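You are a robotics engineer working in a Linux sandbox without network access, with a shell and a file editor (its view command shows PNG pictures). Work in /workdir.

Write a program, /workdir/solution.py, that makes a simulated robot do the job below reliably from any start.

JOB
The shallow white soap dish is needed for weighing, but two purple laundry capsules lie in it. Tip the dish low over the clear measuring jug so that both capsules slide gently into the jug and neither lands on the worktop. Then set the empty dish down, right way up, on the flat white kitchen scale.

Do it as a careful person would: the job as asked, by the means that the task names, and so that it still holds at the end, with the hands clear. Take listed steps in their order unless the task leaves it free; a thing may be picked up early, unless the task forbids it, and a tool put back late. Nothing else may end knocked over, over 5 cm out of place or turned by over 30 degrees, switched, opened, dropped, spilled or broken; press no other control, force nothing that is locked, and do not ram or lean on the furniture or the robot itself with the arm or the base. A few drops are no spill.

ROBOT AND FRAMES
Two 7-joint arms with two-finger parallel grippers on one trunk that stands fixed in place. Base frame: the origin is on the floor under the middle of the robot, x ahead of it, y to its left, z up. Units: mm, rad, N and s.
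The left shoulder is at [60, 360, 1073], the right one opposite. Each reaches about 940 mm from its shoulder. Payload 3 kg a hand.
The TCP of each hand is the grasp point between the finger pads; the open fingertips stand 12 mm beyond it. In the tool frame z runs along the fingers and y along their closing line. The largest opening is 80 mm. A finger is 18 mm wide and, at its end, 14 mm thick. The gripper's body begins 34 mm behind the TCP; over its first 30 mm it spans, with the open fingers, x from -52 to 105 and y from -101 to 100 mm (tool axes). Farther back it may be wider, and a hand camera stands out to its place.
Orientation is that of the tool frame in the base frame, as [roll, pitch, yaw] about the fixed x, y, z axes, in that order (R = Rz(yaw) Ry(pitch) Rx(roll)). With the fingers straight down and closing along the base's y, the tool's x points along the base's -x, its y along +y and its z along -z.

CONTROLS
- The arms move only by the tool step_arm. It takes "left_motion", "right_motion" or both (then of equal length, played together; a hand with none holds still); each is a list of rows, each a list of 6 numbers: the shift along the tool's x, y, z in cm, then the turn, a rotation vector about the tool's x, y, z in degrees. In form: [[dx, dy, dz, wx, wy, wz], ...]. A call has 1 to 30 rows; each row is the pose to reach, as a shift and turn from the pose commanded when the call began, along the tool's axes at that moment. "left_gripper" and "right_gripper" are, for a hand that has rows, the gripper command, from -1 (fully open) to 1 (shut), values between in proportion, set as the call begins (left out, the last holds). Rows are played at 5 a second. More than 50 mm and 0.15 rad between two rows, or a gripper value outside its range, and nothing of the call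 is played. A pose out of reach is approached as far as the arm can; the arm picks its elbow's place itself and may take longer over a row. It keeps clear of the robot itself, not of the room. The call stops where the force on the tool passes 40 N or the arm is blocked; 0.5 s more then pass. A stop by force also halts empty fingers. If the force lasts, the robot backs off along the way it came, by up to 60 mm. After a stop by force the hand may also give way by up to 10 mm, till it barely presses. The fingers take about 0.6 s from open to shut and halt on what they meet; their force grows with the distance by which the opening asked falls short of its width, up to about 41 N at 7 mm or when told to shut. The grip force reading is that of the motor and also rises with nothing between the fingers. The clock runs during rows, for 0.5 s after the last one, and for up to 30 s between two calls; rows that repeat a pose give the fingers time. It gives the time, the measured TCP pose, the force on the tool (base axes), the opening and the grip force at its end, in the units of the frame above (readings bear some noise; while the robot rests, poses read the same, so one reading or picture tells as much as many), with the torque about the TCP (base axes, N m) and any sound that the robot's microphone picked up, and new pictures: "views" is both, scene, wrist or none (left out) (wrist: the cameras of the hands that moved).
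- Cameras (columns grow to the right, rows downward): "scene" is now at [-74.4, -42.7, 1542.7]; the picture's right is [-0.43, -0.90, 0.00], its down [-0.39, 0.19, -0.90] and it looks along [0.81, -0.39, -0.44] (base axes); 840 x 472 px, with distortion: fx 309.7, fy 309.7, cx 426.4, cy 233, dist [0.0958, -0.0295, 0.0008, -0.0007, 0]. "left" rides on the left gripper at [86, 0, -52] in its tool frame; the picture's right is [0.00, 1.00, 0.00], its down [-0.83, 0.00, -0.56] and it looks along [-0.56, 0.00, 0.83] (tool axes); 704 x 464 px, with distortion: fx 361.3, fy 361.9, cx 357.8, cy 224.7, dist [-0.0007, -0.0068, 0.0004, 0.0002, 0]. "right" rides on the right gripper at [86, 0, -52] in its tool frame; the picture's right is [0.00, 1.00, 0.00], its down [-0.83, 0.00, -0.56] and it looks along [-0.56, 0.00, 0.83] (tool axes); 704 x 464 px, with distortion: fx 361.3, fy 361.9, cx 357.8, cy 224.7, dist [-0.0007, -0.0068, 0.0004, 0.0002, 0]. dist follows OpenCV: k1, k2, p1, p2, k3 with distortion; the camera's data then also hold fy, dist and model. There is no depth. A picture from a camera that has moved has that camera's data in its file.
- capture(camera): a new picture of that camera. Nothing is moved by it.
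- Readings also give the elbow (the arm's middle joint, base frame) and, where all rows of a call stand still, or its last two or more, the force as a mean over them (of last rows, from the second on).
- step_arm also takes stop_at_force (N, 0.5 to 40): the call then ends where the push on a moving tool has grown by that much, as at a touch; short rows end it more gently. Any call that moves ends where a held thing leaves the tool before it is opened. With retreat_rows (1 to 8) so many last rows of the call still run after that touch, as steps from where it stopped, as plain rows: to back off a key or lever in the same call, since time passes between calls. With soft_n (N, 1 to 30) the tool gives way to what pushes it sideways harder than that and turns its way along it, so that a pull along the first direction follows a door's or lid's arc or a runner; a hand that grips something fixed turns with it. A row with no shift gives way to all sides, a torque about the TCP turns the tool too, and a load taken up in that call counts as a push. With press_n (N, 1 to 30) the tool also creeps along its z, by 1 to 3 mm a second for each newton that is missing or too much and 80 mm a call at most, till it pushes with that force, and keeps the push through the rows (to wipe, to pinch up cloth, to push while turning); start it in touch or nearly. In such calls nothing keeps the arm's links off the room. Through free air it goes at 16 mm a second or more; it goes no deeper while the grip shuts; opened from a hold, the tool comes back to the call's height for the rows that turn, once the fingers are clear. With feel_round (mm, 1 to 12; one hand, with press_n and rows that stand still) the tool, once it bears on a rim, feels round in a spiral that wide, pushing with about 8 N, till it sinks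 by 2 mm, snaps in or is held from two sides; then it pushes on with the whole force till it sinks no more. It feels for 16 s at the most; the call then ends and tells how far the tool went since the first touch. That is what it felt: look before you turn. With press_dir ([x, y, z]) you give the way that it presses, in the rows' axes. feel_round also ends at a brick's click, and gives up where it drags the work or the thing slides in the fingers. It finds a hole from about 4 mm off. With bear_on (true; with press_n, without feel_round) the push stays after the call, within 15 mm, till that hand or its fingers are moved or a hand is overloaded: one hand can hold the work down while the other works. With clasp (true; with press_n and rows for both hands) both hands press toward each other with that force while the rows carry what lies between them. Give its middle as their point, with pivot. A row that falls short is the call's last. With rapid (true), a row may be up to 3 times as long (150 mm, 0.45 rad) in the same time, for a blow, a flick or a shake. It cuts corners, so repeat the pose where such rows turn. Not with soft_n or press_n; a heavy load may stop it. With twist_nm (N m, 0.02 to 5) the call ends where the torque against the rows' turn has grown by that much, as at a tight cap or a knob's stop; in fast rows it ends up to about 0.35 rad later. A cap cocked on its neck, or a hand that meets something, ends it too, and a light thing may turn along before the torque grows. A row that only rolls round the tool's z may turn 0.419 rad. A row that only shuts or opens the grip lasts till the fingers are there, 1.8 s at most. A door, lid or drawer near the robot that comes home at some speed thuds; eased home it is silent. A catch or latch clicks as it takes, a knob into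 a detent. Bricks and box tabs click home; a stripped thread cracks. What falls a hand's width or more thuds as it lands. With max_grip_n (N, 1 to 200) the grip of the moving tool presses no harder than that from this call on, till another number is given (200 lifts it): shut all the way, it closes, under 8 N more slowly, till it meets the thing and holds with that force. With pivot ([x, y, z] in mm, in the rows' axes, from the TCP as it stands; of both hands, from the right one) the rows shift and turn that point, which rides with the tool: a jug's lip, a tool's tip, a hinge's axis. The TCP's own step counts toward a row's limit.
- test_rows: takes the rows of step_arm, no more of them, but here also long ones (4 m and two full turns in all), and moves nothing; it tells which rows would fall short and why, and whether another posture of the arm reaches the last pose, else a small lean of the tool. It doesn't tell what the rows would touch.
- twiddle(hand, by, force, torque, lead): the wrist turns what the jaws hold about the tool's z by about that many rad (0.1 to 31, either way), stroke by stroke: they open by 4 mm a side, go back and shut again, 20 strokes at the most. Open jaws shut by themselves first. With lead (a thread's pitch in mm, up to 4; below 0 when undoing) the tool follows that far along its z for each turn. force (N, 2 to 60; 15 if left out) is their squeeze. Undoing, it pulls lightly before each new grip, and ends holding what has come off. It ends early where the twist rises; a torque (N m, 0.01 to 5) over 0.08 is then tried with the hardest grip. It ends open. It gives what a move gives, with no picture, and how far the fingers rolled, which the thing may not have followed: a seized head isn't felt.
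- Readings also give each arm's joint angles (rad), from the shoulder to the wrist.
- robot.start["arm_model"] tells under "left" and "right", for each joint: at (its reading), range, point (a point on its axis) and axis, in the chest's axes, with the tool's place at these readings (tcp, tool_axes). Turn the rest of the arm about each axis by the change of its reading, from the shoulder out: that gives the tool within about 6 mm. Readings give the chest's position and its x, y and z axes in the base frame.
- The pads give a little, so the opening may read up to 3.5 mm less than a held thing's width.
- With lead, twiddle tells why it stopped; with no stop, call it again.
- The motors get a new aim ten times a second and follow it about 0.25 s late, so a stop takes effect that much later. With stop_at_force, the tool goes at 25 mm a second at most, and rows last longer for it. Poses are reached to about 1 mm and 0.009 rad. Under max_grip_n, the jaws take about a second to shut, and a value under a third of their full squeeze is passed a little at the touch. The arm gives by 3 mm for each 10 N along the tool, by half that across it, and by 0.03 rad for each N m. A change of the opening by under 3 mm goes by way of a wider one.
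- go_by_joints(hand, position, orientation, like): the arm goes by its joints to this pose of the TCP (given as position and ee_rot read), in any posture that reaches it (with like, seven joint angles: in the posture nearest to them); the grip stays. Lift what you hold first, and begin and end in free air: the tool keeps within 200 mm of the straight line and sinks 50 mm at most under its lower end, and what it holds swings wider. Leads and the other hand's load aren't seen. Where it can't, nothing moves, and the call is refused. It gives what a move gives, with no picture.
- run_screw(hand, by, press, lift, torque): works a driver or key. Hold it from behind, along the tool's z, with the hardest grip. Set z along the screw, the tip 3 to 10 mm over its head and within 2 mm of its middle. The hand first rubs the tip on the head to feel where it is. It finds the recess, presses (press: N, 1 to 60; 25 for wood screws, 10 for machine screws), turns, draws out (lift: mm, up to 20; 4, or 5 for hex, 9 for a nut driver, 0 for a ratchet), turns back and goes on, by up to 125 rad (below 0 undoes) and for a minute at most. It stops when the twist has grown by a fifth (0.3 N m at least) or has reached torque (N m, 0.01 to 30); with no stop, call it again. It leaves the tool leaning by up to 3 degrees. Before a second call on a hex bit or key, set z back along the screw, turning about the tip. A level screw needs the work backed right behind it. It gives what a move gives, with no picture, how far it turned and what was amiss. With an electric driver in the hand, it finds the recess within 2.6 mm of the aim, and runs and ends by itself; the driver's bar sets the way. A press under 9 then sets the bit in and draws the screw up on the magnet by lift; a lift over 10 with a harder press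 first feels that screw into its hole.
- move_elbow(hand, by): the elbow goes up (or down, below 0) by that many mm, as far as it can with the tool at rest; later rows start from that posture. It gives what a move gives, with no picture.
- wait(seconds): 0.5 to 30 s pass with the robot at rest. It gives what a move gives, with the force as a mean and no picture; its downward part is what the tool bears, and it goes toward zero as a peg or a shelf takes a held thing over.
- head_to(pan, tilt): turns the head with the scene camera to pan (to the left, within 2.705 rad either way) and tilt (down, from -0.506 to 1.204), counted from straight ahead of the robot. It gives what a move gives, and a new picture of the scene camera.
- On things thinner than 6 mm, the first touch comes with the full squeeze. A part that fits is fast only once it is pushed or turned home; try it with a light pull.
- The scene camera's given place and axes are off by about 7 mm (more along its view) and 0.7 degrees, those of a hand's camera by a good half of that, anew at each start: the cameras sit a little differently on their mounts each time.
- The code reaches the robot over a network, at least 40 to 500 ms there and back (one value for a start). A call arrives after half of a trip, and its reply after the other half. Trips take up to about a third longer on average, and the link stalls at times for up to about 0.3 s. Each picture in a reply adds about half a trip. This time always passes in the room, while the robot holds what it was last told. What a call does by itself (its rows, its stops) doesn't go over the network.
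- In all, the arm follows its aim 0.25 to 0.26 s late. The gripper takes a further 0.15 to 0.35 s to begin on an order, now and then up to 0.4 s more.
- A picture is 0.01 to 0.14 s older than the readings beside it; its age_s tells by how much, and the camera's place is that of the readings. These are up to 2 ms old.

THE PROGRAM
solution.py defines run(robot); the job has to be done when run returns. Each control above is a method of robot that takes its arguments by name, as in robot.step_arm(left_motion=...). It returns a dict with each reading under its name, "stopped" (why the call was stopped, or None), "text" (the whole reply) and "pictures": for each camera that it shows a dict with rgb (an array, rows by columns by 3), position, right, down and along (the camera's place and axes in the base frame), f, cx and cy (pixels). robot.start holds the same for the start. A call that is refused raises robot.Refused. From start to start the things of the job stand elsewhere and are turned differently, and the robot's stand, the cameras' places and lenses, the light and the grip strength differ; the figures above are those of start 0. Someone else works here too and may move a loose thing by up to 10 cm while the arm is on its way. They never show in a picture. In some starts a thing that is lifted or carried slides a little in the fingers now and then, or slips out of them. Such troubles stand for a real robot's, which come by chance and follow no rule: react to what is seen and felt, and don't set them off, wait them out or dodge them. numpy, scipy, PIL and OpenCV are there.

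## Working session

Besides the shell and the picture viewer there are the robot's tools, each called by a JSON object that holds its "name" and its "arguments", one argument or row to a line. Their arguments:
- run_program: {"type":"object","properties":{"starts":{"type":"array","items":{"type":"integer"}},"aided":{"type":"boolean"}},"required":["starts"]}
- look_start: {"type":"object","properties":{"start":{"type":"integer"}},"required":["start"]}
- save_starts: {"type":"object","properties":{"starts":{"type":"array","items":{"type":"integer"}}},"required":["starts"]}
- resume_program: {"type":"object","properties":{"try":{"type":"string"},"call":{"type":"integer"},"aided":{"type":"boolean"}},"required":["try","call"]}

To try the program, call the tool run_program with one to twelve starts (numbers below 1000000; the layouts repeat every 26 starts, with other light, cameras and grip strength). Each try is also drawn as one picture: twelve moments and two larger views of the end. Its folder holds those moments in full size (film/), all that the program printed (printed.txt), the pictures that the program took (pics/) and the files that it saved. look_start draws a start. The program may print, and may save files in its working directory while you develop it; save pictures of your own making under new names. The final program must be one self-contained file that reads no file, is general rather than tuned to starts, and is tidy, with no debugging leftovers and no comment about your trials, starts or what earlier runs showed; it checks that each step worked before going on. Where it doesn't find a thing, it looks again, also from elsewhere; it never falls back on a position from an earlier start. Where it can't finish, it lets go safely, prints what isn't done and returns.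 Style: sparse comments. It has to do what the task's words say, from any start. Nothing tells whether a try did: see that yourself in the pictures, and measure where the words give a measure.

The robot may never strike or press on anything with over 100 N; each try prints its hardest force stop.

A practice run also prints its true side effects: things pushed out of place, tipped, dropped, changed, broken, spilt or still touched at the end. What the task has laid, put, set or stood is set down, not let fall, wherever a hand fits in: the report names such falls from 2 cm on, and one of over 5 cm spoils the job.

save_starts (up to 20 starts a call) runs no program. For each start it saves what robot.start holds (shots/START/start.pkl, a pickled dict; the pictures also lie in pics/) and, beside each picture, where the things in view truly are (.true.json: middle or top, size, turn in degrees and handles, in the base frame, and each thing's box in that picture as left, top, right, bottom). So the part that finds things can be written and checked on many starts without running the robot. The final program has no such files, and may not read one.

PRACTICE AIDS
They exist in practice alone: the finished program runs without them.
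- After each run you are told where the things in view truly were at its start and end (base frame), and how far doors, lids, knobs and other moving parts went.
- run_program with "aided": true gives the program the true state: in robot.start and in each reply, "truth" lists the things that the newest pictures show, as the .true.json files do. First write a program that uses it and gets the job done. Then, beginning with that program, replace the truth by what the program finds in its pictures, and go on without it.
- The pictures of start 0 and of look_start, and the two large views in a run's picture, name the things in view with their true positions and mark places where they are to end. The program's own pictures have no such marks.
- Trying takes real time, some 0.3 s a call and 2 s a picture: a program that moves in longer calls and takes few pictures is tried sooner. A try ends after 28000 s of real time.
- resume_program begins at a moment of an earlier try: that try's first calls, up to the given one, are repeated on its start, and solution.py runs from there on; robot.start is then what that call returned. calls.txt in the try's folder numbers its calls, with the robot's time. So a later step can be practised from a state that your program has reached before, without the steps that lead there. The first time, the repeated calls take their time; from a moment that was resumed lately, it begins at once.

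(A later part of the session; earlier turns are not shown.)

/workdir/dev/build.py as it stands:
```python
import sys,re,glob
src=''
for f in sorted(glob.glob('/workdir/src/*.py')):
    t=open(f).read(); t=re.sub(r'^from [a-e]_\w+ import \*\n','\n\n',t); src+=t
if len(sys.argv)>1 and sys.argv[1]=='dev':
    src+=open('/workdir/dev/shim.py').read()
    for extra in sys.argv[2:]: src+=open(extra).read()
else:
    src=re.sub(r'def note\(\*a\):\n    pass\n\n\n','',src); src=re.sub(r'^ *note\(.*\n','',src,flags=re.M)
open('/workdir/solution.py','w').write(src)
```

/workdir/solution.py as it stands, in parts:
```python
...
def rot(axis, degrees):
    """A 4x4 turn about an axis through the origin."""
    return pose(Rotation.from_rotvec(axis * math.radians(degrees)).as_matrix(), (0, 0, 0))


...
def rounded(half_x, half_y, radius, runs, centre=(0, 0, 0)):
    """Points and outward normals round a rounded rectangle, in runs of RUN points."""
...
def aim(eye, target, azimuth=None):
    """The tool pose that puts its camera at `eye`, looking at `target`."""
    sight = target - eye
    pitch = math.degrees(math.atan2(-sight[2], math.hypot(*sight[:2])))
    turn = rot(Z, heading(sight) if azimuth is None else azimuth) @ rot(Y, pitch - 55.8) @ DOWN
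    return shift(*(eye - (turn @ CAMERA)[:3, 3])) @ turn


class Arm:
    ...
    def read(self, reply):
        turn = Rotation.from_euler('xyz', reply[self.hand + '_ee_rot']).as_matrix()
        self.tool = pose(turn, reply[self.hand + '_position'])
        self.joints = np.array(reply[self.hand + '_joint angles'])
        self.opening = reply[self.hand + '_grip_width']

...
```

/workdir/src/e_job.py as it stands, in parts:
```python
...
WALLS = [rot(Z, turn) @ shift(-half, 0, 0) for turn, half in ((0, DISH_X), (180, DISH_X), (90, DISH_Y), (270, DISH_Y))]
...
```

```bash
cd /workdir; head -c 29000 src/e_job.py
```

```text
from d_arm import *
# ---------------------------------------------------------------- the job

# Frames under the middle of each wall's rim, x pointing into the dish; the long walls come first.
WALLS = [rot(Z, turn) @ shift(-half, 0, 0) for turn, half in ((0, DISH_X), (180, DISH_X), (90, DISH_Y), (270, DISH_Y))]
WALL_SLOPE = 18
BED = 9
CARRY_HEIGHT = JUG_Z + 32
PINCH = 12
SAFE_BITE = 9
LIP_SETBACK = 27
RIM_CLEARANCE = 10
SPECK = 150
ATTEMPTS = 14


def wall_grip(wall, side, lean, along):
    """The tool in the dish's frame, pinching a wall with a fingertip level with its foot."""
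    height = 17.3 + 0.105 * lean
    across = 1.7 + (DISH_Z - height) * math.tan(math.radians(WALL_SLOPE))
    turn = rot(Y, -WALL_SLOPE) @ rot(X, side * lean) @ rot(Z, -90 * side) @ DOWN
    return wall @ shift(across, along - 6 * side, height) @ turn


def gripped_wall(grip):
    return min(WALLS, key=lambda wall: (np.linalg.inv(wall) @ grip)[0, 3])


def can_pour(grip):
    """Tipped end first, the capsules pile up and jam; so only a long wall's grip is for pouring."""
    return any(gripped_wall(grip) is wall for wall in WALLS[:2])


def backed(grip, mm):
    """A grip drawn back up the slope of its wall."""
    return shift(*mm * (gripped_wall(grip) @ rot(Y, -WALL_SLOPE))[:3, 2]) @ grip


def intrusion(tool, capsule):
    """How far the fingers, open for the pinch, would reach into a capsule."""
    tips = carry(tool, grid([-9, 0, 9], [-14 - PINCH / 2, -PINCH, PINCH, 14 + PINCH / 2], [-8, 2, 12]))
    half = CAPSULE_SIDE / 2
    return -box_distance(capsule, tips, (-half, -half, -np.inf), (half, half, CAPSULE_Z)).min()


def alike(dish, reference):
    """The dish's pose, or the same turned by half a turn, whichever is nearer the reference."""
    return min(dish, dish @ rot(Z, 180), key=lambda T: gap(T, reference)[1])


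def level_at(dish, height):
    return shift(*dish[:2, 3], height) @ rot(Z, twist(np.eye(4), dish))


def overhang(known, points):
    """How far points lie outside the outline of the known ones, seen from above."""
    sides = ConvexHull(known[:, :2]).equations
    return (points[..., :2] @ sides[:, :2].T + sides[:, 2]).max(-1)


def note(*a):
    pass


class Job:
    def __init__(self, robot):
        self.robot = robot
        self.arms = [Arm(robot, hand) for hand in HANDS]
        self.arm = self.watcher = None
        self.dish = self.home = self.scale = self.jug = self.watched = self.level = None
        self.grip = self.pinch = self.slide = None
        self.level_known = self.doubted = False
        self.holding = self.poured = self.placed = self.in_jug = self.spilt = False
        self.load, self.strays, self.snags = [], [], []
        self.regrips = self.gatherings = 0

    # -- planning

    def scale_distance(self, points):
        return box_distance(self.scale, points, (SCALE_FRONT, -SCALE_Y, -np.inf), (SCALE_BACK, SCALE_Y, 0))

    def clearance(self, points):
        """How far points are from the worktop, the scale and the jug."""
        jug = points - self.jug
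        radius = np.hypot(jug[..., 0], jug[..., 1])
        beside = np.minimum(radius - JUG_RIM - 16, np.maximum(radius - JUG_HANDLE, 4))
        return np.min([jug[..., 2], self.scale_distance(points), np.maximum(beside, jug[..., 2] - JUG_Z)], 0)

    def rate(self, paths, joints=None):
        """How well the arm can follow each path (-inf: not at all), and its joints on the way."""
        arm, paths = self.arm, np.array(paths)
        angles, places, miss = arm.rehearse(paths, arm.joints if joints is None else joints)
        slack = np.minimum(angles - arm.low, arm.high - angles)
        slack[..., 3] = np.minimum(slack[..., 3], (angles[..., 3] - 0.45) / 2.5)
        slack = slack.min((1, 2))
        hand, links = carry(paths, HAND_BODY), places[:, :, 3:]
        clear = np.minimum(self.clearance(hand).min((1, 2)), self.clearance(links).min((1, 2)) - 75)
        # Only the room between the robot and its work is known to be free of walls.
        known = np.vstack([[a.shoulder for a in self.arms], jug_hull(self.jug), dish_hull(self.dish),
                           scale_hull(self.scale)])
        beyond = np.maximum(overhang(known, places[:, -1, 4:]).max(1) + 70, 0)
        crowded = np.maximum(330 - np.linalg.norm(links - self.watcher.tool[:3, 3], axis=-1).min((1, 2)), 0)
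        travel = np.abs(np.diff(angles, axis=1)).sum((1, 2))
        value = 4 * np.minimum(slack, 0.25) + np.minimum(clear, 12) / 12 - (beyond + crowded) / 200 - 0.05 * travel
        return np.where((miss < 0.01) & (slack > 0.02) & (clear > 3), value, -np.inf), angles

    def tipped(self, grip, azimuth, tilt, height=RIM_CLEARANCE):
        """The tool's pose with the dish's lip over the jug and all of dish and hand above its rim."""
        lip = rot(Z, 180) @ gripped_wall(grip) @ rot(Z, 180) @ shift(0, 0, DISH_Z)
        dish = rot(Z, azimuth) @ shift(-LIP_SETBACK, 0, 0) @ rot(Y, tilt) @ np.linalg.inv(lip)
        lowest = min(dish_hull(dish)[:, 2].min(), carry(dish @ grip, HAND_BODY)[:, 2].min())
        return shift(*self.jug + Z * (JUG_Z + height - lowest)) @ dish @ grip

    def aloft(self, dish):
        """The dish level, at the height where it clears the jug."""
        return level_at(dish, self.level + CARRY_HEIGHT)

    def plan_pour(self, grip, tool, joints):
        """The best way to point the dish for pouring: value, azimuth, and tool and joints over the jug."""
        azimuths = np.arange(0, 360, 15)
        paths = [list(line(tool, self.tipped(grip, a, 0, CARRY_HEIGHT - JUG_Z), 12))
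                 + [self.tipped(grip, a, tilt) for tilt in range(12, 97, 12)] for a in azimuths]
        values, angles = self.rate(paths, joints)
        best = values.argmax()
        return values[best], azimuths[best], paths[best][11], angles[best, 11]

    def rate_landings(self, spots, grip, tool, joints):
        return self.rate([[*line(tool, self.aloft(spot) @ grip, 12), *line(self.aloft(spot) @ grip, spot @ grip, 4)]
                          for spot in spots], joints)[0]

    def plan_place(self, grip, tool, joints):
        """The best way to turn the dish on the scale: its value and yaw there."""
        yaws = np.arange(0, 360, 15)
        values = self.rate_landings([self.scale @ rot(Z, yaw) for yaw in yaws], grip, tool, joints)
        values += 0.15 * (yaws % 90 == 0)
        return values.max(), yaws[values.argmax()]

    def hindrance(self, tool):
        """The cost of pinching here, from the capsules and from where the fingers were stopped before."""
        depth = max([intrusion(tool, capsule) for capsule in self.load] + [2]) - 2
        return depth / 2 + 2 * sum(gap(tool, snag)[0] < 8 for snag in self.snags)

    def plan_grasp(self):
        """Choose the wall, the grip and the way round that also suit what comes after the grasp."""
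        dish, options = self.dish, []
        for (i, wall), side, lean, long_way in itertools.product(enumerate(WALLS), (-1, 1), (10, 20, 28), (False, True)):
            cost, along = min((self.hindrance(dish @ wall_grip(wall, side, lean, along)) + abs(along) / 30, along)
                              for along in (range(-24, 25, 6) if i < 2 else (-6, 0, 6)))
            grip = wall_grip(wall, side, lean, along)
            ready, lifted = dish @ backed(grip, 70), self.aloft(dish) @ grip
            above = raised(ready, lifted[2, 3] - ready[2, 3])
            path = [*line(self.arm.tool, above, 24, long_way), *line(above, ready, 2), *line(ready, dish @ grip, 2),
                    *line(dish @ grip, lifted, 3)]
            options.append((grip, path, cost + 0.6 * (i >= 2)))
        values, angles = self.rate([path for _, path, _ in options])
        values -= [cost for _, _, cost in options]
        for i in np.flatnonzero(np.isfinite(values)):
            grip, tool, joints = options[i][0], options[i][1][-1], angles[i, -1]
            if not self.poured and not can_pour(grip):
                values[i] -= 10
                continue
            if not self.poured:
                value, _, tool, joints = self.plan_pour(grip, tool, joints)
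                values[i] += value
            values[i] += max(self.plan_place(grip, tool, joints)[0], -5)
        if not np.isfinite(values.max()):
            raise Setback('the arm cannot reach the dish and go on with it')
        note('grasp', values.argmax(), values.round(2))
        self.grip, path, _ = options[values.argmax()]
        note('spot', self.grip, _, [float(round(intrusion(self.dish @ self.grip, c), 1)) for c in self.load])
        return path[:24]

    def plan_gather(self, capsule, berth, others):
        """The way to above a capsule, the tool's poses on it and at its berth, and the height between."""
        options = []
        for turn, skew, lean, flip, height, long_way in itertools.product(
                (0, 90, 180, 270), (0, -15, 15), (0, -20, 20), (-90, 90), (60, CARRY_HEIGHT), (False, True)):
            grip = shift(0, 0, 15 + abs(lean) / 10) @ rot(Y, lean) @ DOWN
            pick, drop = capsule @ rot(Z, turn + skew) @ grip, berth @ rot(Z, flip) @ grip
            tips = carry(pick, grid([-10, 10], [-44, -27, 27, 44], [12]))
            room = min(self.scale_distance(tips).min(), np.linalg.norm(tips[:, None] - others, axis=-1).min(), 8)
            path = [*line(self.arm.tool, raised(pick, CARRY_HEIGHT), 16, long_way),
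                    *line(raised(pick, CARRY_HEIGHT), pick, 4),
                    *line(raised(pick, height), raised(drop, height), 10), *line(raised(drop, height), drop, 4)]
            options.append((path, pick, drop, height, room / 2 - abs(skew) / 30 - abs(lean) / 80 - height / 400))
        values = self.rate([option[0] for option in options])[0] + [option[4] for option in options]
        if not np.isfinite(values.max()):
            raise Setback('the arm cannot reach a spilt capsule')
        path, pick, drop, height, _ = options[values.argmax()]
        return path[:16], pick, drop, height

    # -- looking

    def first_look(self):
        """Find the things roughly, choose the working hand and set the other to watch."""
        pictures = self.robot.start['pictures']
        views = [View(pictures['scene'])] + [arm.view(pictures[arm.hand]) for arm in self.arms]
        spot = find_capsules(views)
        for azimuth in -40, 0, 40, -75, 75:
            if spot is not None:
                break
            views = [View(self.robot.head_to(pan=math.radians(azimuth), tilt=0.55)['pictures']['scene'])]
            for arm in self.arms:
                arm.play([shift(*arm.tool[:3, 3]) @ rot(Z, azimuth) @ DOWN])
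                views.append(arm.look())
            spot = find_capsules(views)
        if spot is None:
            raise Setback('the capsules are nowhere to be seen')
        self.level = spot[2] - 20
        self.dish = find_dish(views, spot - 20 * Z, 25, 4)[0]
        self.scale = find_scale(views, spot, 400)[0]
        self.jug = find_jug(views, spot - 20 * Z, 400)[0]
        self.arm, self.watcher = sorted(self.arms, key=lambda arm: np.linalg.norm(arm.shoulder - spot))
        post = self.watcher.shoulder * (1, 0.55, 0) + (230, 0, self.level + 440)
        self.watcher.play([aim(post, (2 * self.jug + self.scale[:3, 3]) / 3 + 60 * Z)], 45, 0.13)
        note('first', self.dish, self.scale, self.jug)

    def set_level(self, level):
        self.level = self.jug[2] = level
        self.scale[2, 3] = level + SCALE_Z

    def look_at(self, target, distance, turn=0):
        """Take the working hand to a viewpoint on the target, as steep as it can reach, and look."""
        arm = self.arm
        azimuth = heading(target - arm.shoulder) + turn
        goals = [aim(target - distance * (rot(Z, azimuth) @ rot(Y, pitch))[:3, 0], target) for pitch in (68, 58, 48, 38)]
        paths = [line(arm.tool, goal, 16, long_way) for goal in goals for long_way in (False, True)]
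        values = self.rate(paths)[0] - 0.15 * np.arange(len(paths))
        arm.play(paths[values.argmax()] if np.isfinite(values.max()) else [arm.tool], 45, 0.13, opening=80)
        return arm.look()

    def see_dish(self, view, reach, least):
        """Look for the dish on the scale and near where it was; False if it is not seen."""
        # The scale's own edges and display would pass for a rim.
        pan = carry(self.scale, rounded(SCALE_BACK - 6, SCALE_Y - 6, 15, 6)[0])
        view = view.without(scale_hull(self.scale, 5), but=pan)
        dish, quality = find_dish([view], self.scale[:3, 3], 40, 0)
        note('onpan', dish, quality)
        if quality < ON_PAN_SEEN:
            dish, quality = find_dish([view], np.r_[self.dish[:2, 3], self.level], reach, 4 if self.level_known else 9)
            note('dish', dish, quality)
            leans = grid([-4, 0, 4], [-4, 0, 4], [0, 5, 10], np.arange(-12, 13, 4), np.arange(-16, 17, 4), [0])
            leaning, _, better = follow_dish(view, raised(dish, DISH_Z), dish, leans, 0, np.full(6, 8.0))
            note('leaning', leaning, better)
            if leaning[2, 2] < 0.997 and better > quality + 0.2:
                dish, quality = leaning, better
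            if quality < least:
                return False
        self.dish = alike(dish, self.dish)
        return True

    def survey(self):
        """Find all the things from near by, from further viewpoints if need be."""
        views = []
        for turn, distance, reach in (0, 400, 130), (-30, 440, 200), (30, 440, 260):
            view = self.look_at(0.4 * self.dish[:3, 3] + 0.6 * self.jug + 50 * Z, distance, turn)
            afar = self.watcher.look()
            scale, quality = find_scale([view, afar], np.r_[self.dish[:2, 3], self.level + SCALE_Z], 400)
            note('scale0', scale, quality)
            if quality < SCALE_SEEN:
                continue
            self.scale = scale
            self.set_level(self.level if self.level_known else scale[2, 3] - SCALE_Z)
            if not self.see_dish(view, reach, DISH_SEEN):
                continue
            self.set_level(self.level if self.level_known else self.dish[2, 3])
            # From one side alone, bare steel can pass for the jug.
            views.append(view)
            self.jug, quality = find_jug(views + [afar], np.r_[self.dish[:2, 3], self.level], 400)
            note('both', self.jug, quality)
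            if quality > JUG_SEEN:
                self.jug, quality = find_jug([view], self.jug, 0)
                self.watched = find_jug([afar], self.jug, 0)
                note('jug0', self.jug, quality)
            if quality > JUG_SEEN:
                return self.take_stock(view)
        raise Setback('the dish, the jug and the scale are not all to be seen')

    def take_stock(self, view):
        """See where the capsules are and how far the job has come."""
        self.poured = purple_area(view, dish_hull(self.dish)) < SPECK
        note('purple', purple_area(view, dish_hull(self.dish)))
        self.load = fit_capsules(view, (self.dish @ shift(0, 0, BED))[:3, 3], 42, 3)
        self.placed = self.poured and np.hypot(*(self.dish - self.scale)[:2, 3]) < 30
        bottom = jug_hull(self.jug, 50)
        self.in_jug = purple_area(view, bottom) > 400
        spots = purple_spots(view.without(bottom).without(dish_hull(self.dish, 38)), self.level + CAPSULE_Z / 2)
        self.strays = [spot for spot, area in spots if 300 < area < 5000 and np.linalg.norm(spot - self.jug) < 450]
        self.spilt |= bool(self.strays)
        note('state', self.poured, self.placed, purple_area(view, bottom), len(self.strays), *self.watched, spots)

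    def check_grip(self):
        """Look how the dish sits in the fingers now; returns that view."""
        arm = self.arm
        if arm.opening < 1.5:
            raise Setback('the dish has slipped out of the fingers')
        view = arm.look()
        slides = self.slide + grid(np.arange(-12, 13, 2), [0], np.arange(-6, 11, 2), [0], np.arange(-20, 21, 2), [0])
        dish, slide, quality = follow_dish(view, arm.tool, arm.tool @ np.linalg.inv(self.pinch), slides,
                                           self.slide, np.array([3, 0.7, 3, 1.5, 4, 0.7]))
        if quality > HELD_SEEN:
            self.grip, self.slide = np.linalg.inv(dish) @ arm.tool, slide * (1, 0, 1, 0, 1, 0)
        note('held', dish, quality, slide, self.bite())
        return view

    def in_hand(self):
        return self.arm.tool @ np.linalg.inv(self.grip)

    def bite(self):
        """How far the fingertips reach down the dish's wall."""
        return DISH_Z - (self.grip @ shift(0, 0, 12))[2, 3]

    def check_jug(self):
        """Have the watching hand confirm that the jug stands as it did at the survey."""
        view = self.watcher.look()
        place, quality = find_jug([view], self.watched[0], 0)
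        note('watch', place, quality, np.linalg.norm(place - self.watched[0]), quality / self.watched[1])
        if np.linalg.norm(place - self.watched[0]) < 18 and quality > 0.65 * self.watched[1]:
            return
        place = find_jug([view], self.watched[0], 120)[0]
        # A jug that is merely hard to see is worth one new survey, no more.
        if np.linalg.norm(place - self.watched[0]) > 18 or not self.doubted:
            self.jug, self.doubted = place, True
            raise Setback('the jug is not seen where it was')

    def check_scale(self, view):
        """Refit the scale under the held dish; `view` is the holding hand's."""
        views = [view.without(dish_hull(self.in_hand())) for view in (view, self.watcher.look())]
        scale, quality = find_scale(views, self.scale[:3, 3], 120)
        note('scale', scale, quality)
        distance, angle = gap(scale, self.scale)
        # Close over the scale, the dish and the hand may hide it.
        if quality < SCALE_SEEN and self.in_hand()[2, 3] > self.level + 100:
            raise Setback('the scale is not to be seen')
        if quality > SCALE_SEEN and (distance > 18 or angle > 0.2):
            self.scale = scale
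            self.set_level(self.level)
            raise Moved('the scale has been moved')

    # -- the steps

    def nudge(self, capsule):
        """Draw a capsule away from the dish's wall with the lower fingertip."""
        arm = self.arm
        tips = carry(self.dish @ self.grip, grid([-9, 9], [-14 - PINCH / 2, 14 + PINCH / 2], [12]))
        on_top = shift(*capsule[:3, 3] + CAPSULE_Z * Z - tips[tips[:, 2].argmin()]) @ self.dish @ self.grip
        arm.move([raised(on_top, 60), raised(on_top, 12)], 20)
        arm.play([raised(on_top, -5)], 2, stop_at_force=2)
        note('nudge', arm.tool[2, 3] - on_top[2, 3])
        across = (self.dish @ gripped_wall(self.grip))[:3, 0]
        arm.play([arm.tool] * 2 + [shift(*14 * across) @ arm.tool], 3, press_n=3)

    def pick_up(self):
        arm = self.arm
        arm.move(self.plan_grasp(), 45, 0.13, opening=PINCH)
        for capsule in self.load:
            if intrusion(self.dish @ self.grip, capsule) > (3 if self.snags else 7):
                self.nudge(capsule)
                raise Setback('a capsule left no room for the fingers')
        for stand_off in 70, 35:
            planned = self.dish
            if not self.see_dish(arm.look(), 30, DISH_STILL_SEEN):
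                raise Setback('the dish is no longer where it was')
            distance, angle = gap(planned, self.dish)
            if distance > 25 or angle > 0.3:
                raise Setback('the dish has been moved')
            arm.move([self.dish @ backed(self.grip, stand_off)], 20)
        goal = self.dish @ self.grip
        if not arm.play([self.dish @ backed(self.grip, 10)], 4, stop_at_force=6):
            arm.play([goal @ shift(0, 0, 2)], 2, stop_at_force=3)
        note('touch', arm.tool[2, 3] - goal[2, 3])
        if arm.tool[2, 3] > goal[2, 3] + 4:
            self.snags.append(goal)
            raise Setback('the fingers met something on their way to the dish')
        arm.play([arm.tool] * 2 + [arm.tool @ shift(0, 0, 0.8)] * 3, opening=0, max_grip_n=200)
        if not 1.5 < arm.opening < 7:
            raise Setback('the fingers did not close on the wall of the dish')
        if not self.level_known:
            self.set_level(self.dish[2, 3])
            self.level_known, self.home = True, self.dish
        self.holding, self.placed, self.pinch, self.slide = True, False, self.grip, np.zeros(6)
        arm.move([raised(arm.tool, CARRY_HEIGHT)], 20)

    def pour(self):
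        arm = self.arm
        self.check_grip()
        if not can_pour(self.grip):
            raise Setback('the dish needs more room for a grip that can pour')
        value, azimuth = self.plan_pour(self.grip, arm.tool, arm.joints)[:2]
        note('pour', value, azimuth)
        if not np.isfinite(value):
            raise Setback('the arm cannot tip the dish over the jug')
        for stage in [(0, CARRY_HEIGHT - JUG_Z)], [(22, 26), (44, 16)]:
            arm.move([self.tipped(self.grip, azimuth, *step) for step in stage], 20, 0.09)
            self.check_jug()
            self.check_grip()
            if self.bite() < SAFE_BITE and self.regrips < 2:
                self.regrips += 1
                raise Setback('the dish is sliding out of the fingers')
        for start, goal in (48, 76), (80, 92), (96, 104), (108, 116):
            path = [self.tipped(self.grip, azimuth, tilt) for tilt in range(start, goal + 1, 2)]
            arm.move(path + path[-1:] * 2, 10, 0.04)
            views = self.check_grip(), self.watcher.look()
            self.poured = all(purple_area(view, dish_hull(self.in_hand(), 55)) < SPECK for view in views)
            note('purple', *[purple_area(view, dish_hull(self.in_hand(), 55)) for view in views])
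            if self.poured:
                return self.level_off()
        raise Setback('a capsule stays in the dish')

    def level_off(self):
        """Bring the held dish level, clear of everything on the worktop."""
        dish = self.in_hand()
        path = []
        for T in line(dish, self.aloft(dish), 8):
            lowest = min(dish_hull(T)[:, 2].min(), carry(T @ self.grip, HAND_BODY)[:, 2].min())
            path.append(raised(T @ self.grip, max(self.level + CARRY_HEIGHT - lowest, 0) * (T[2, 2] < 0.95)))
        stopped = self.arm.play(path, 25, 0.14)
        if stopped:
            raise Setback(stopped)

    def set_down(self, spot, check=lambda view: None):
        """Stand the held dish at a spot; `check` gets the hand's views on the way down."""
        arm = self.arm
        arm.move([self.aloft(spot) @ self.grip], 30, 0.12)
        for height in 35, 10:
            check(self.check_grip())
            arm.move([raised(spot, height) @ self.grip], 25)
        if not arm.play([raised(spot, -8) @ self.grip], 3, stop_at_force=3):
            raise Setback('the dish met nothing to stand on')
        note('down', self.in_hand(), spot)
        if arm.opening < 1.5 or self.in_hand()[2, 3] > spot[2, 3] + 8:
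            raise Setback('the dish did not come down as it should')
        arm.play([arm.tool] + [raised(arm.tool, 1.5)] * 4, opening=PINCH)
        self.dish, self.holding = spot, False
        self.withdraw()

    def withdraw(self):
        """Take the empty fingers back along their length, then above the jug."""
        arm = self.arm
        back = arm.tool @ shift(0, 0, -30)
        arm.move([back], 12)
        arm.move([raised(back, max(self.level + CARRY_HEIGHT + 50 - back[2, 3], 0))], 35)

    def place(self):
        value, yaw = self.plan_place(self.grip, self.arm.tool, self.arm.joints)
        note('place', value, yaw)
        if not np.isfinite(value):
            raise Setback('the arm cannot reach the scale')
        self.set_down(self.scale @ rot(Z, yaw), self.check_scale)

    def put_back(self):
        """Stand the held dish on the worktop, at or near its first place."""
        moves = grid(np.arange(-100, 101, 20), np.arange(-100, 101, 20), [0])
        # Only what lies between the things is known to be worktop.
        known = np.vstack([dish_hull(self.home), jug_hull(self.jug), scale_hull(self.scale)])
        moves = moves[(overhang(known, self.home[:3, 3] + moves) < -25) | ~moves.any(1)]
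        spots = [shift(*move) @ alike(self.home, self.dish) for move in moves]
        room = np.array([self.clearance(carry(spot, rounded(DISH_X, DISH_Y, DISH_CORNER, 8, 15 * Z)[0])).min()
                         for spot in spots])
        room += np.minimum([np.linalg.norm(spot[:3, 3] - self.jug) for spot in spots], 190) / 10
        values = np.maximum(self.rate_landings(spots, self.grip, self.arm.tool, self.arm.joints), -30)
        self.set_down(spots[np.argmax(values + room - np.linalg.norm(moves, axis=1) / 20)])

    def gather(self):
        """Lay a spilt capsule back into the dish."""
        arm = self.arm
        spot = self.strays[self.gatherings % len(self.strays)]
        self.gatherings += 1
        view = self.look_at(0.7 * spot + 0.3 * self.dish[:3, 3], 300)
        support = self.level + SCALE_Z * (self.scale_distance(spot[None])[0] < 0)
        capsules = fit_capsules(view.without(dish_hull(self.dish)), np.r_[spot[:2], support], 30, 1)
        if not capsules:
            raise Setback('a spilt capsule is no longer to be seen')
        berth = max((self.dish @ shift(0, y, BED + 4) for y in (-28, 28)),
                    key=lambda T: sum(gap(T, capsule)[0] for capsule in self.load))
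        others = [carry(self.dish, rounded(DISH_X, DISH_Y, DISH_CORNER, 20, 6 * Z)[0])]
        others += [stray + rounded(r, r, r, 4)[0] - 4 * Z for stray in self.strays if stray is not spot for r in (10, 22)]
        way, pick, drop, height = self.plan_gather(capsules[0], berth, np.vstack(others))
        arm.move(way, 45, 0.13, opening=54)
        arm.move([raised(pick, 40)], 25)
        arm.move([pick], 5, stop_at_force=4)
        arm.set_opening(0, max_grip_n=14)
        note('gathered', arm.opening)
        if arm.opening < 12:
            raise Setback('the fingers did not close on the capsule')
        arm.move([raised(pick, height), raised(drop, height), raised(drop, 25)], 20)
        arm.play([raised(drop, -10)], 3, stop_at_force=3)
        note('laid', arm.tool[2, 3] - drop[2, 3], arm.opening)
        arm.set_opening(arm.opening + 8, max_grip_n=200)
        self.withdraw()

    def regroup(self, keep_hold):
        """After a setback, get to a state from which the job can go on."""
        arm = self.arm
        if self.holding and arm.opening > 1.5:
            self.level_off()
            if not keep_hold:
                self.put_back()
        elif arm is not None:
            if self.holding:
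                self.dish, self.holding = level_at(self.in_hand(), self.level), False
            if arm.tool[2, 3] < self.level + CARRY_HEIGHT:
                arm.set_opening(max(arm.opening + 4, PINCH), max_grip_n=200)
                self.withdraw()

    def advance(self):
        """Do the next part of the job; True once the survey shows nothing more to do."""
        if self.arm is None:
            self.first_look()
        if not self.holding:
            self.survey()
            if self.strays and self.gatherings < 5:
                self.gather()
                return False
            if self.placed:
                return True
            self.pick_up()
        if not self.poured:
            self.pour()
        self.place()
        return False

    def report(self):
        if self.spilt:
            print('A capsule fell outside the jug on the way.')
        if self.strays or not (self.poured and self.in_jug):
            print('Not done: the capsules were not both seen to end in the jug.')
        if not self.placed:
            print('Not done: the empty dish was not seen standing on the scale.')
        if self.placed and self.in_jug and not self.strays:
            print('The capsules are in the jug and the empty dish stands on the scale.')


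def run(robot):
    job = Job(robot)
    trouble = None
    for attempt in range(ATTEMPTS, -3, -1):
        try:
            if trouble:
                job.regroup(keep_hold=isinstance(trouble, Moved) and attempt > 0)
                trouble = None
            if attempt <= 0 or job.advance():
                break
        except (Setback, robot.Refused) as error:
            print('Setback:', error)
            note('SETBACK', error)
            trouble = error
    job.report()
```

```bash
cd /workdir; tail -c +29001 src/e_job.py
```

```text
(no output)
```

```bash
cd /workdir; python3 dev/build.py; awk 'length>120{print FILENAME": "FNR": "length}' solution.py; python3 -m pyflakes solution.py 2>&1 | head; python3 - <<'E'
import re,ast
s=open('/workdir/solution.py').read()
t=ast.parse(s)
names=set()
for n in ast.walk(t):
    if isinstance(n,(ast.FunctionDef,ast.ClassDef)): names.add(n.name)
    if isinstance(n,ast.Name) and isinstance(n.ctx,ast.Store): names.add(n.id)
    if isinstance(n,ast.Attribute) and isinstance(n.ctx,ast.Store): names.add(n.attr)
for n in sorted(names):
    c=len(re.findall(r'\b'+n+r'\b',s))
    if c<2: print(n,c)
E
python3 dev/build.py dev; cat dev/summ.py
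```

```text
solution.py: 688: 121
solution.py: 765: 121
solution.py: 999: 122
python3.13: No module named pyflakes
from lib import *
for d in sys.argv[1:]:
    d=d.rstrip('/').split('/')[-1]; L=runlog(d); out=[]; tr={}; t=0; prev={}
    for e in L:
        if e[0]!='note':
            r=e[2]; t=r.get('t',t); new=things(r)
            for k in ('measuring jug','kitchen scale pan'):
                if k in new and k in tr and np.linalg.norm(np.subtract(new[k].get('centre') or new[k]['top'],tr[k].get('centre') or tr[k]['top']))>6: out.append('[%s MOVED t%.0f]'%(k,t))
            tr.update(new); continue
        a=e[1]
        def err(p,q): return np.hypot(*(np.array(p)[:2]-np.array(q)[:2]))
        if a[0].startswith('SETBACK'): out.append('[t%.0f %s]'%(t,str(a[1])[:70]))
        if a[0]=='watch': out.append('w%.2f/%.0f'%(a[4],a[3]))
        if a[0]=='leaning' and a[1][2,2]<0.997: out.append('lean%.0f:%.1f'%(np.degrees(np.arccos(a[1][2,2])),a[2]))
        if a[0] in('capsule','gathered','laid'): out.append(a[0]+'%.2f'%a[-1]+('/%.1f'%a[1] if a[0]=='laid' else ''))
        if a[0]=='jug0': out.append('j%.2f'%a[2]+('/%.0f'%err(a[1],jug_true(tr)) if tr else ''))
        if a[0] in('scale0','scale'): out.append('s%.2f'%a[2]+('/%.0f'%err(a[1][:3,3],tr['kitchen scale pan']['top']) if tr else ''))
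        if a[0]=='dish' or a[0]=='onpan' and a[2]>0.9: out.append(a[0][0]+'%.1f'%a[2]+('/%.0f'%err(a[1][:3,3],tr['soap dish']['centre']) if tr else ''))
        if a[0]=='held': out.append('b%.0f'%a[4]+('!' if a[2]<1 else '')+('(%+.0f°)'%a[3][4] if abs(a[3][4])>2.5 else ''))
        if a[0]=='purple' and (0<a[1]<1500 or len(a)>2): out.append('p'+'/'.join('%.0f'%x for x in a[1:]))
        if a[0]=='touch': out.append('T%.1f'%a[1])
        if a[0]=='state' and (a[1] or a[4]): out.append('state%d%d/%.0f/%.0f'%a[1:5])
    print(d,' '.join(out))
```

```bash
cd /workdir; python3 - <<'E'
p='src/e_job.py'; s=open(p).read()
a="""        for (i, wall), side, lean, long_way in itertools.product(enumerate(WALLS), (-1, 1), (10, 20, 28), (False, True)):
"""
b="""        for (i, wall), side, lean, long_way in itertools.product(
                enumerate(WALLS), (-1, 1), (10, 20, 28), (False, True)):
"""
assert a in s; s=s.replace(a,b)
a="""        goals = [aim(target - distance * (rot(Z, azimuth) @ rot(Y, pitch))[:3, 0], target) for pitch in (68, 58, 48, 38)]
"""
b="""        sights = [(rot(Z, azimuth) @ rot(Y, pitch))[:3, 0] for pitch in (68, 58, 48, 38)]
        goals = [aim(target - distance * sight, target) for sight in sights]
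"""
assert a in s; s=s.replace(a,b)
a="""        others += [stray + rounded(r, r, r, 4)[0] - 4 * Z for stray in self.strays if stray is not spot for r in (10, 22)]
"""
b="""        others += [stray + rounded(r, r, r, 4)[0] - 4 * Z
                   for stray in self.strays if stray is not spot for r in (10, 22)]
"""
assert a in s; s=s.replace(a,b)
open(p,'w').write(s)
E
python3 dev/build.py; awk 'length>120{print FILENAME": "FNR": "length}' solution.py; cp -r src src_024; python3 dev/build.py dev
```

```text
(no output)
```

{"name": "run_program", "arguments": {
  "starts": [208,209,210,211,212,213,214,215,216,217,218,219],
  "aided": false
}}

```text
start 208: the program ran to its end; ended at 91 s after 39 calls; force stops 0; side effects: none; picture: runs/024_start208/film.png
truly, at the start (base frame, mm): soap dish middle [701.0, -148.0, 922.0], turned 45.0 degrees; measuring jug middle [844.0, -313.0, 982.0], turned 38.0 degrees; laundry capsule middle [685.0, -163.0, 929.0], turned 45.0 degrees; laundry capsule middle [716.0, -132.0, 929.0], turned 45.0 degrees; kitchen scale pan top [897.0, -62.0, 928.0], turned -135.0 degrees
truly, at the end (base frame, mm): soap dish middle [898.0, -67.0, 940.0], turned 134.0 degrees; measuring jug middle [842.0, -313.0, 982.0], turned 39.0 degrees; laundry capsule middle [849.0, -314.0, 923.0], turned -165.0 degrees; laundry capsule middle [812.0, -332.0, 923.0], turned -165.0 degrees; kitchen scale pan top [897.0, -62.0, 928.0], turned -135.0 degrees; kitchen scale tare button middle [785.0, -27.0, 929.0], slid to -0.0 (shut 0.0, open 2.0); kitchen scale middle [885.0, -49.0, 919.0], turned -135.0 degrees
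truly, parts that move: kitchen scale tare button slides from 0 (shut) to 2 (open) mm: -0 at the start, -0 to -0 on the way, -0 at the end; top laundry counter drawer slides from 0 (shut) to 475 (open) mm: 0 at the start, 0 to 0 on the way, 0 at the end; second laundry counter drawer slides from 0 (shut) to 475 (open) mm: 0 at the start, 0 to 0 on the way, 0 at the end; tap spout turns from 0 (shut) to 60 (open) degrees: 0 at the start, 0 to 0 on the way, 0 at the end
The capsules are in the jug and the empty dish stands on the scale.

start 209: the program ran to its end; ended at 71 s after 38 calls; force stops 0; side effects: none; picture: runs/024_start209/film.png
truly, at the start (base frame, mm): soap dish middle [623.0, -170.0, 922.0], turned 45.0 degrees; measuring jug middle [708.0, -305.0, 982.0], turned 27.0 degrees; laundry capsule middle [607.0, -186.0, 929.0], turned 45.0 degrees; laundry capsule middle [639.0, -155.0, 929.0], turned 45.0 degrees; kitchen scale pan top [820.0, -84.0, 928.0], turned -135.0 degrees
truly, at the end (base frame, mm): soap dish middle [818.0, -85.0, 940.0], turned 105.0 degrees; measuring jug middle [709.0, -304.0, 982.0], turned 26.0 degrees; laundry capsule middle [717.0, -315.0, 923.0], turned 165.0 degrees; laundry capsule middle [676.0, -308.0, 923.0], turned 161.0 degrees; kitchen scale pan top [820.0, -84.0, 928.0], turned -135.0 degrees; kitchen scale tare button middle [707.0, -49.0, 929.0], slid to -0.0 (shut 0.0, open 2.0); kitchen scale middle [807.0, -71.0, 919.0], turned -135.0 degrees
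truly, parts that move: kitchen scale tare button slides from 0 (shut) to 2 (open) mm: -0 at the start, -0 to -0 on the way, -0 at the end; top laundry counter drawer slides from 0 (shut) to 475 (open) mm: 0 at the start, 0 to 0 on the way, 0 at the end; second laundry counter drawer slides from 0 (shut) to 475 (open) mm: 0 at the start, 0 to 0 on the way, 0 at the end; tap spout turns from 0 (shut) to 60 (open) degrees: 0 at the start, 0 to 0 on the way, 0 at the end
The capsules are in the jug and the empty dish stands on the scale.

start 210: the program ran to its end; ended at 78 s after 38 calls; force stops 0; side effects: none; picture: runs/024_start210/film.png
truly, at the start (base frame, mm): soap dish middle [535.0, 170.0, 922.0], turned 90.0 degrees; measuring jug middle [694.0, 144.0, 982.0], turned 93.0 degrees; laundry capsule middle [535.0, 148.0, 929.0], turned 90.0 degrees; laundry capsule middle [535.0, 192.0, 929.0], turned 90.0 degrees; kitchen scale pan top [613.0, 370.0, 928.0], turned -90.0 degrees; kitchen scale tare button middle [509.0, 315.0, 929.0], slid to -0.0 (shut 0.0, open 2.0)
truly, at the end (base frame, mm): soap dish middle [613.0, 368.0, 940.0], turned 89.0 degrees; measuring jug middle [694.0, 144.0, 982.0], turned 93.0 degrees; laundry capsule middle [674.0, 123.0, 923.0], turned 23.0 degrees; laundry capsule middle [710.0, 144.0, 933.0], turned 38.0 degrees; kitchen scale pan top [613.0, 370.0, 928.0], turned -90.0 degrees; kitchen scale tare button middle [509.0, 315.0, 929.0], slid to -0.0 (shut 0.0, open 2.0); kitchen scale middle [595.0, 370.0, 919.0], turned -90.0 degrees; scrubbing brush middle [811.0, 433.0, 952.0], turned -100.0 degrees
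truly, parts that move: kitchen scale tare button slides from 0 (shut) to 2 (open) mm: -0 at the start, -0 to -0 on the way, -0 at the end; top laundry counter drawer slides from 0 (shut) to 475 (open) mm: 0 at the start, 0 to 0 on the way, 0 at the end; second laundry counter drawer slides from 0 (shut) to 475 (open) mm: 0 at the start, 0 to 0 on the way, 0 at the end; tap spout turns from 0 (shut) to 60 (open) degrees: 0 at the start, 0 to 0 on the way, 0 at the end
The capsules are in the jug and the empty dish stands on the scale.

start 211: the program ran to its end; ended at 80 s after 39 calls; force stops 0; side effects: none; picture: runs/024_start211/film.png
truly, at the start (base frame, mm): soap dish middle [609.0, -156.0, 922.0], turned 45.0 degrees; measuring jug middle [725.0, -378.0, 982.0], turned 22.0 degrees; laundry capsule middle [593.0, -172.0, 929.0], turned 45.0 degrees; laundry capsule middle [624.0, -141.0, 929.0], turned 45.0 degrees; kitchen scale pan top [805.0, -70.0, 928.0], turned -135.0 degrees; tap spout middle [603.0, -741.0, 1182.0], turned to 0.0 degrees (shut 0.0, open 60.0); kitchen scale tare button middle [693.0, -36.0, 929.0], slid to -0.0 (shut 0.0, open 2.0)
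truly, at the end (base frame, mm): soap dish middle [810.0, -71.0, 940.0], turned 135.0 degrees; measuring jug middle [725.0, -377.0, 982.0], turned 22.0 degrees; laundry capsule middle [732.0, -388.0, 923.0], turned 161.0 degrees; laundry capsule middle [690.0, -373.0, 923.0], turned 157.0 degrees; kitchen scale pan top [805.0, -70.0, 928.0], turned -135.0 degrees; kitchen scale tare button middle [693.0, -35.0, 929.0], slid to -0.0 (shut 0.0, open 2.0); kitchen scale middle [793.0, -57.0, 919.0], turned -135.0 degrees; sponge middle [899.0, -404.0, 926.0]
truly, parts that move: tap spout turns from 0 (shut) to 60 (open) degrees: 0 at the start, 0 to 0 on the way, 0 at the end; kitchen scale tare button slides from 0 (shut) to 2 (open) mm: -0 at the start, -0 to -0 on the way, -0 at the end; top laundry counter drawer slides from 0 (shut) to 475 (open) mm: 0 at the start, 0 to 0 on the way, 0 at the end; second laundry counter drawer slides from 0 (shut) to 475 (open) mm: 0 at the start, 0 to 0 on the way, 0 at the end; tap lever turns from 0 (shut) to 40 (open) degrees: -0 at the start, -0 to -0 on the way, -0 at the end
The capsules are in the jug and the empty dish stands on the scale.

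start 212: the program ran to its end; ended at 87 s after 39 calls; force stops 0; side effects: none; picture: runs/024_start212/film.png
truly, at the start (base frame, mm): soap dish middle [675.0, -174.0, 922.0], turned 45.0 degrees; measuring jug middle [747.0, -404.0, 982.0], turned -73.0 degrees; laundry capsule middle [659.0, -190.0, 929.0], turned 45.0 degrees; laundry capsule middle [690.0, -158.0, 929.0], turned 45.0 degrees; kitchen scale pan top [871.0, -88.0, 928.0], turned -135.0 degrees
truly, at the end (base frame, mm): soap dish middle [877.0, -89.0, 940.0], turned 135.0 degrees; measuring jug middle [746.0, -404.0, 982.0], turned -73.0 degrees; laundry capsule middle [758.0, -405.0, 923.0], turned 145.0 degrees; laundry capsule middle [725.0, -375.0, 923.0], turned 138.0 degrees; kitchen scale pan top [871.0, -88.0, 928.0], turned -135.0 degrees; kitchen scale tare button middle [759.0, -53.0, 929.0], slid to -0.0 (shut 0.0, open 2.0); kitchen scale middle [858.0, -75.0, 919.0], turned -135.0 degrees
truly, parts that move: kitchen scale tare button slides from 0 (shut) to 2 (open) mm: -0 at the start, -0 to -0 on the way, -0 at the end; tap spout turns from 0 (shut) to 60 (open) degrees: 0 at the start, 0 to 0 on the way, 0 at the end; top laundry counter drawer slides from 0 (shut) to 475 (open) mm: 0 at the start, 0 to 0 on the way, 0 at the end; second laundry counter drawer slides from 0 (shut) to 475 (open) mm: 0 at the start, 0 to 0 on the way, 0 at the end; tap lever turns from 0 (shut) to 40 (open) degrees: -0 at the start, -0 to -0 on the way, -0 at the end
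The capsules are in the jug and the empty dish stands on the scale.

start 213: the program ran to its end; ended at 70 s after 41 calls; force stops 0; side effects: none; picture: runs/024_start213/film.png
truly, at the start (base frame, mm): soap dish middle [498.0, 270.0, 922.0], turned 90.0 degrees; measuring jug middle [661.0, 250.0, 982.0], turned -92.0 degrees; laundry capsule middle [498.0, 248.0, 929.0], turned 90.0 degrees; laundry capsule middle [498.0, 292.0, 929.0], turned 90.0 degrees; kitchen scale pan top [576.0, 470.0, 928.0], turned -90.0 degrees; kitchen scale tare button middle [472.0, 415.0, 929.0], slid to -0.0 (shut 0.0, open 2.0); kitchen scale middle [558.0, 470.0, 919.0], turned -90.0 degrees
truly, at the end (base frame, mm): soap dish middle [576.0, 474.0, 940.0], turned 89.0 degrees; measuring jug middle [661.0, 250.0, 982.0], turned -92.0 degrees; laundry capsule middle [644.0, 263.0, 932.0], turned -104.0 degrees; laundry capsule middle [693.0, 258.0, 941.0], turned 79.0 degrees; kitchen scale pan top [576.0, 470.0, 928.0], turned -90.0 degrees; kitchen scale tare button middle [472.0, 415.0, 929.0], slid to -0.0 (shut 0.0, open 2.0); kitchen scale middle [558.0, 470.0, 919.0], turned -90.0 degrees
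truly, parts that move: kitchen scale tare button slides from 0 (shut) to 2 (open) mm: -0 at the start, -0 to -0 on the way, -0 at the end; top laundry counter drawer slides from 0 (shut) to 475 (open) mm: 0 at the start, 0 to 0 on the way, 0 at the end; second laundry counter drawer slides from 0 (shut) to 475 (open) mm: 0 at the start, 0 to 0 on the way, 0 at the end
The capsules are in the jug and the empty dish stands on the scale.

start 214: the program ran to its end; ended at 73 s after 39 calls; force stops 0; side effects: none; picture: runs/024_start214/film.png
truly, at the start (base frame, mm): soap dish middle [579.0, -197.0, 922.0], turned 45.0 degrees; measuring jug middle [677.0, -383.0, 982.0], turned -95.0 degrees; laundry capsule middle [564.0, -213.0, 929.0], turned 45.0 degrees; laundry capsule middle [595.0, -182.0, 929.0], turned 45.0 degrees; kitchen scale pan top [776.0, -111.0, 928.0], turned -135.0 degrees
truly, at the end (base frame, mm): soap dish middle [775.0, -115.0, 940.0], turned 134.0 degrees; measuring jug middle [675.0, -382.0, 982.0], turned -94.0 degrees; laundry capsule middle [675.0, -384.0, 923.0], turned -65.0 degrees; laundry capsule middle [701.0, -371.0, 934.0], turned -10.0 degrees; kitchen scale pan top [776.0, -111.0, 928.0], turned -135.0 degrees; kitchen scale tare button middle [663.0, -76.0, 929.0], slid to -0.0 (shut 0.0, open 2.0); kitchen scale middle [763.0, -98.0, 919.0], turned -135.0 degrees; sponge middle [869.0, -445.0, 926.0]
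truly, parts that move: kitchen scale tare button slides from 0 (shut) to 2 (open) mm: -0 at the start, -0 to -0 on the way, -0 at the end; top laundry counter drawer slides from 0 (shut) to 475 (open) mm: 0 at the start, 0 to 0 on the way, 0 at the end; second laundry counter drawer slides from 0 (shut) to 475 (open) mm: 0 at the start, 0 to 0 on the way, 0 at the end; tap spout turns from 0 (shut) to 60 (open) degrees: 0 at the start, 0 to 0 on the way, 0 at the end; tap lever turns from 0 (shut) to 40 (open) degrees: -0 at the start, -0 to -0 on the way, -0 at the end
The capsules are in the jug and the empty dish stands on the scale.

start 215: the program ran to its end; ended at 81 s after 39 calls; force stops 0; side effects: none; picture: runs/024_start215/film.png
truly, at the start (base frame, mm): soap dish middle [633.0, -180.0, 922.0], turned 45.0 degrees; measuring jug middle [757.0, -361.0, 982.0], turned 11.0 degrees; laundry capsule middle [617.0, -196.0, 929.0], turned 45.0 degrees; laundry capsule middle [648.0, -165.0, 929.0], turned 45.0 degrees; kitchen scale pan top [829.0, -94.0, 928.0], turned -135.0 degrees
truly, at the end (base frame, mm): soap dish middle [826.0, -97.0, 940.0], turned 135.0 degrees; measuring jug middle [757.0, -360.0, 982.0], turned 11.0 degrees; laundry capsule middle [766.0, -360.0, 923.0], turned 99.0 degrees; laundry capsule middle [724.0, -370.0, 923.0], turned 109.0 degrees; kitchen scale pan top [829.0, -94.0, 928.0], turned -135.0 degrees; kitchen scale tare button middle [717.0, -59.0, 929.0], slid to -0.0 (shut 0.0, open 2.0); kitchen scale middle [817.0, -81.0, 919.0], turned -135.0 degrees
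truly, parts that move: kitchen scale tare button slides from 0 (shut) to 2 (open) mm: -0 at the start, -0 to -0 on the way, -0 at the end; top laundry counter drawer slides from 0 (shut) to 475 (open) mm: 0 at the start, 0 to 0 on the way, 0 at the end; second laundry counter drawer slides from 0 (shut) to 475 (open) mm: 0 at the start, 0 to 0 on the way, 0 at the end; tap spout turns from 0 (shut) to 60 (open) degrees: 0 at the start, 0 to 0 on the way, 0 at the end; tap lever turns from 0 (shut) to 40 (open) degrees: -0 at the start, -0 to -0 on the way, -0 at the end
The capsules are in the jug and the empty dish stands on the scale.

start 216: the program ran to its end; ended at 81 s after 39 calls; force stops 0; side effects: none; picture: runs/024_start216/film.png
truly, at the start (base frame, mm): soap dish middle [671.0, -178.0, 922.0], turned 45.0 degrees; measuring jug middle [777.0, -409.0, 982.0], turned -166.0 degrees; laundry capsule middle [655.0, -193.0, 929.0], turned 45.0 degrees; laundry capsule middle [687.0, -162.0, 929.0], turned 45.0 degrees; kitchen scale pan top [868.0, -91.0, 928.0], turned -135.0 degrees
truly, at the end (base frame, mm): soap dish middle [870.0, -93.0, 940.0], turned 135.0 degrees; measuring jug middle [778.0, -406.0, 982.0], turned -165.0 degrees; laundry capsule middle [801.0, -422.0, 935.0], turned -77.0 degrees; laundry capsule middle [771.0, -394.0, 923.0], turned 159.0 degrees; kitchen scale pan top [868.0, -91.0, 928.0], turned -135.0 degrees; kitchen scale tare button middle [755.0, -57.0, 929.0], slid to -0.0 (shut 0.0, open 2.0); kitchen scale middle [855.0, -79.0, 919.0], turned -135.0 degrees; sponge middle [961.0, -425.0, 926.0]
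truly, parts that move: kitchen scale tare button slides from 0 (shut) to 2 (open) mm: -0 at the start, -0 to -0 on the way, -0 at the end; top laundry counter drawer slides from 0 (shut) to 475 (open) mm: 0 at the start, 0 to 0 on the way, 0 at the end; second laundry counter drawer slides from 0 (shut) to 475 (open) mm: 0 at the start, 0 to 0 on the way, 0 at the end; tap spout turns from 0 (shut) to 60 (open) degrees: 0 at the start, 0 to 0 on the way, 0 at the end; tap lever turns from 0 (shut) to 40 (open) degrees: -0 at the start, -0 to -0 on the way, -0 at the end
The capsules are in the jug and the empty dish stands on the scale.

start 217: the program ran to its end; ended at 67 s after 38 calls; force stops 0; side effects: none; picture: runs/024_start217/film.png
truly, at the start (base frame, mm): soap dish middle [585.0, -133.0, 922.0], turned 45.0 degrees; measuring jug middle [695.0, -297.0, 982.0], turned -85.0 degrees; laundry capsule middle [570.0, -148.0, 929.0], turned 45.0 degrees; laundry capsule middle [601.0, -117.0, 929.0], turned 45.0 degrees; kitchen scale pan top [782.0, -47.0, 928.0], turned -135.0 degrees
truly, at the end (base frame, mm): soap dish middle [781.0, -49.0, 940.0], turned 120.0 degrees; measuring jug middle [695.0, -295.0, 982.0], turned -84.0 degrees; laundry capsule middle [715.0, -274.0, 923.0], turned 25.0 degrees; laundry capsule middle [687.0, -299.0, 934.0], turned -72.0 degrees; kitchen scale pan top [782.0, -47.0, 928.0], turned -135.0 degrees; kitchen scale tare button middle [670.0, -12.0, 929.0], slid to -0.0 (shut 0.0, open 2.0); kitchen scale middle [769.0, -34.0, 919.0], turned -135.0 degrees
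truly, parts that move: kitchen scale tare button slides from 0 (shut) to 2 (open) mm: -0 at the start, -0 to -0 on the way, -0 at the end; top laundry counter drawer slides from 0 (shut) to 475 (open) mm: 0 at the start, 0 to 0 on the way, 0 at the end; second laundry counter drawer slides from 0 (shut) to 475 (open) mm: 0 at the start, 0 to 0 on the way, 0 at the end; tap spout turns from 0 (shut) to 60 (open) degrees: 0 at the start, 0 to 0 on the way, 0 at the end; tap lever turns from 0 (shut) to 40 (open) degrees: -0 at the start, -0 to -0 on the way, -0 at the end
The capsules are in the jug and the empty dish stands on the scale.

start 218: the program ran to its end; ended at 77 s after 39 calls; force stops 0; side effects: none; picture: runs/024_start218/film.png
truly, at the start (base frame, mm): soap dish middle [662.0, -187.0, 922.0], turned 45.0 degrees; measuring jug middle [821.0, -363.0, 982.0], turned 67.0 degrees; laundry capsule middle [646.0, -202.0, 929.0], turned 45.0 degrees; laundry capsule middle [677.0, -171.0, 929.0], turned 45.0 degrees; kitchen scale pan top [858.0, -100.0, 928.0], turned -135.0 degrees
truly, at the end (base frame, mm): soap dish middle [863.0, -102.0, 940.0], turned 134.0 degrees; measuring jug middle [820.0, -362.0, 982.0], turned 68.0 degrees; laundry capsule middle [837.0, -377.0, 923.0], turned 178.0 degrees; laundry capsule middle [803.0, -369.0, 934.0], turned -2.0 degrees; kitchen scale pan top [858.0, -100.0, 928.0], turned -135.0 degrees; kitchen scale tare button middle [746.0, -66.0, 929.0], slid to -0.0 (shut 0.0, open 2.0); kitchen scale middle [846.0, -88.0, 919.0], turned -135.0 degrees; sponge middle [952.0, -434.0, 926.0]
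truly, parts that move: kitchen scale tare button slides from 0 (shut) to 2 (open) mm: -0 at the start, -0 to -0 on the way, -0 at the end; top laundry counter drawer slides from 0 (shut) to 475 (open) mm: 0 at the start, 0 to 0 on the way, 0 at the end; second laundry counter drawer slides from 0 (shut) to 475 (open) mm: 0 at the start, 0 to 0 on the way, 0 at the end; tap spout turns from 0 (shut) to 60 (open) degrees: 0 at the start, 0 to 0 on the way, 0 at the end
The capsules are in the jug and the empty dish stands on the scale.

start 219: the program ran to its end; ended at 80 s after 38 calls; force stops 0; side effects: none; picture: runs/024_start219/film.png
truly, at the start (base frame, mm): soap dish middle [566.0, -283.0, 922.0], turned 45.0 degrees; measuring jug middle [696.0, -379.0, 982.0], turned 45.0 degrees; laundry capsule middle [550.0, -298.0, 929.0], turned 45.0 degrees; laundry capsule middle [581.0, -267.0, 929.0], turned 45.0 degrees; kitchen scale pan top [762.0, -197.0, 928.0], turned -135.0 degrees; tap spout middle [568.0, -776.0, 1182.0], turned to 0.0 degrees (shut 0.0, open 60.0)
truly, at the end (base frame, mm): soap dish middle [762.0, -198.0, 940.0], turned 45.0 degrees; measuring jug middle [697.0, -378.0, 982.0], turned 45.0 degrees; laundry capsule middle [699.0, -373.0, 932.0], turned 15.0 degrees; laundry capsule middle [664.0, -395.0, 923.0], turned 104.0 degrees; kitchen scale pan top [762.0, -197.0, 928.0], turned -135.0 degrees; kitchen scale tare button middle [650.0, -162.0, 929.0], slid to -0.0 (shut 0.0, open 2.0); kitchen scale middle [750.0, -184.0, 919.0], turned -135.0 degrees
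truly, parts that move: tap spout turns from 0 (shut) to 60 (open) degrees: 0 at the start, 0 to 0 on the way, 0 at the end; kitchen scale tare button slides from 0 (shut) to 2 (open) mm: -0 at the start, -0 to -0 on the way, -0 at the end; top laundry counter drawer slides from 0 (shut) to 475 (open) mm: 0 at the start, 0 to 0 on the way, 0 at the end; second laundry counter drawer slides from 0 (shut) to 475 (open) mm: 0 at the start, 0 to 0 on the way, 0 at the end; tap lever turns from 0 (shut) to 40 (open) degrees: -0 at the start, -0 to -0 on the way, -0 at the end
The capsules are in the jug and the empty dish stands on the scale.
```

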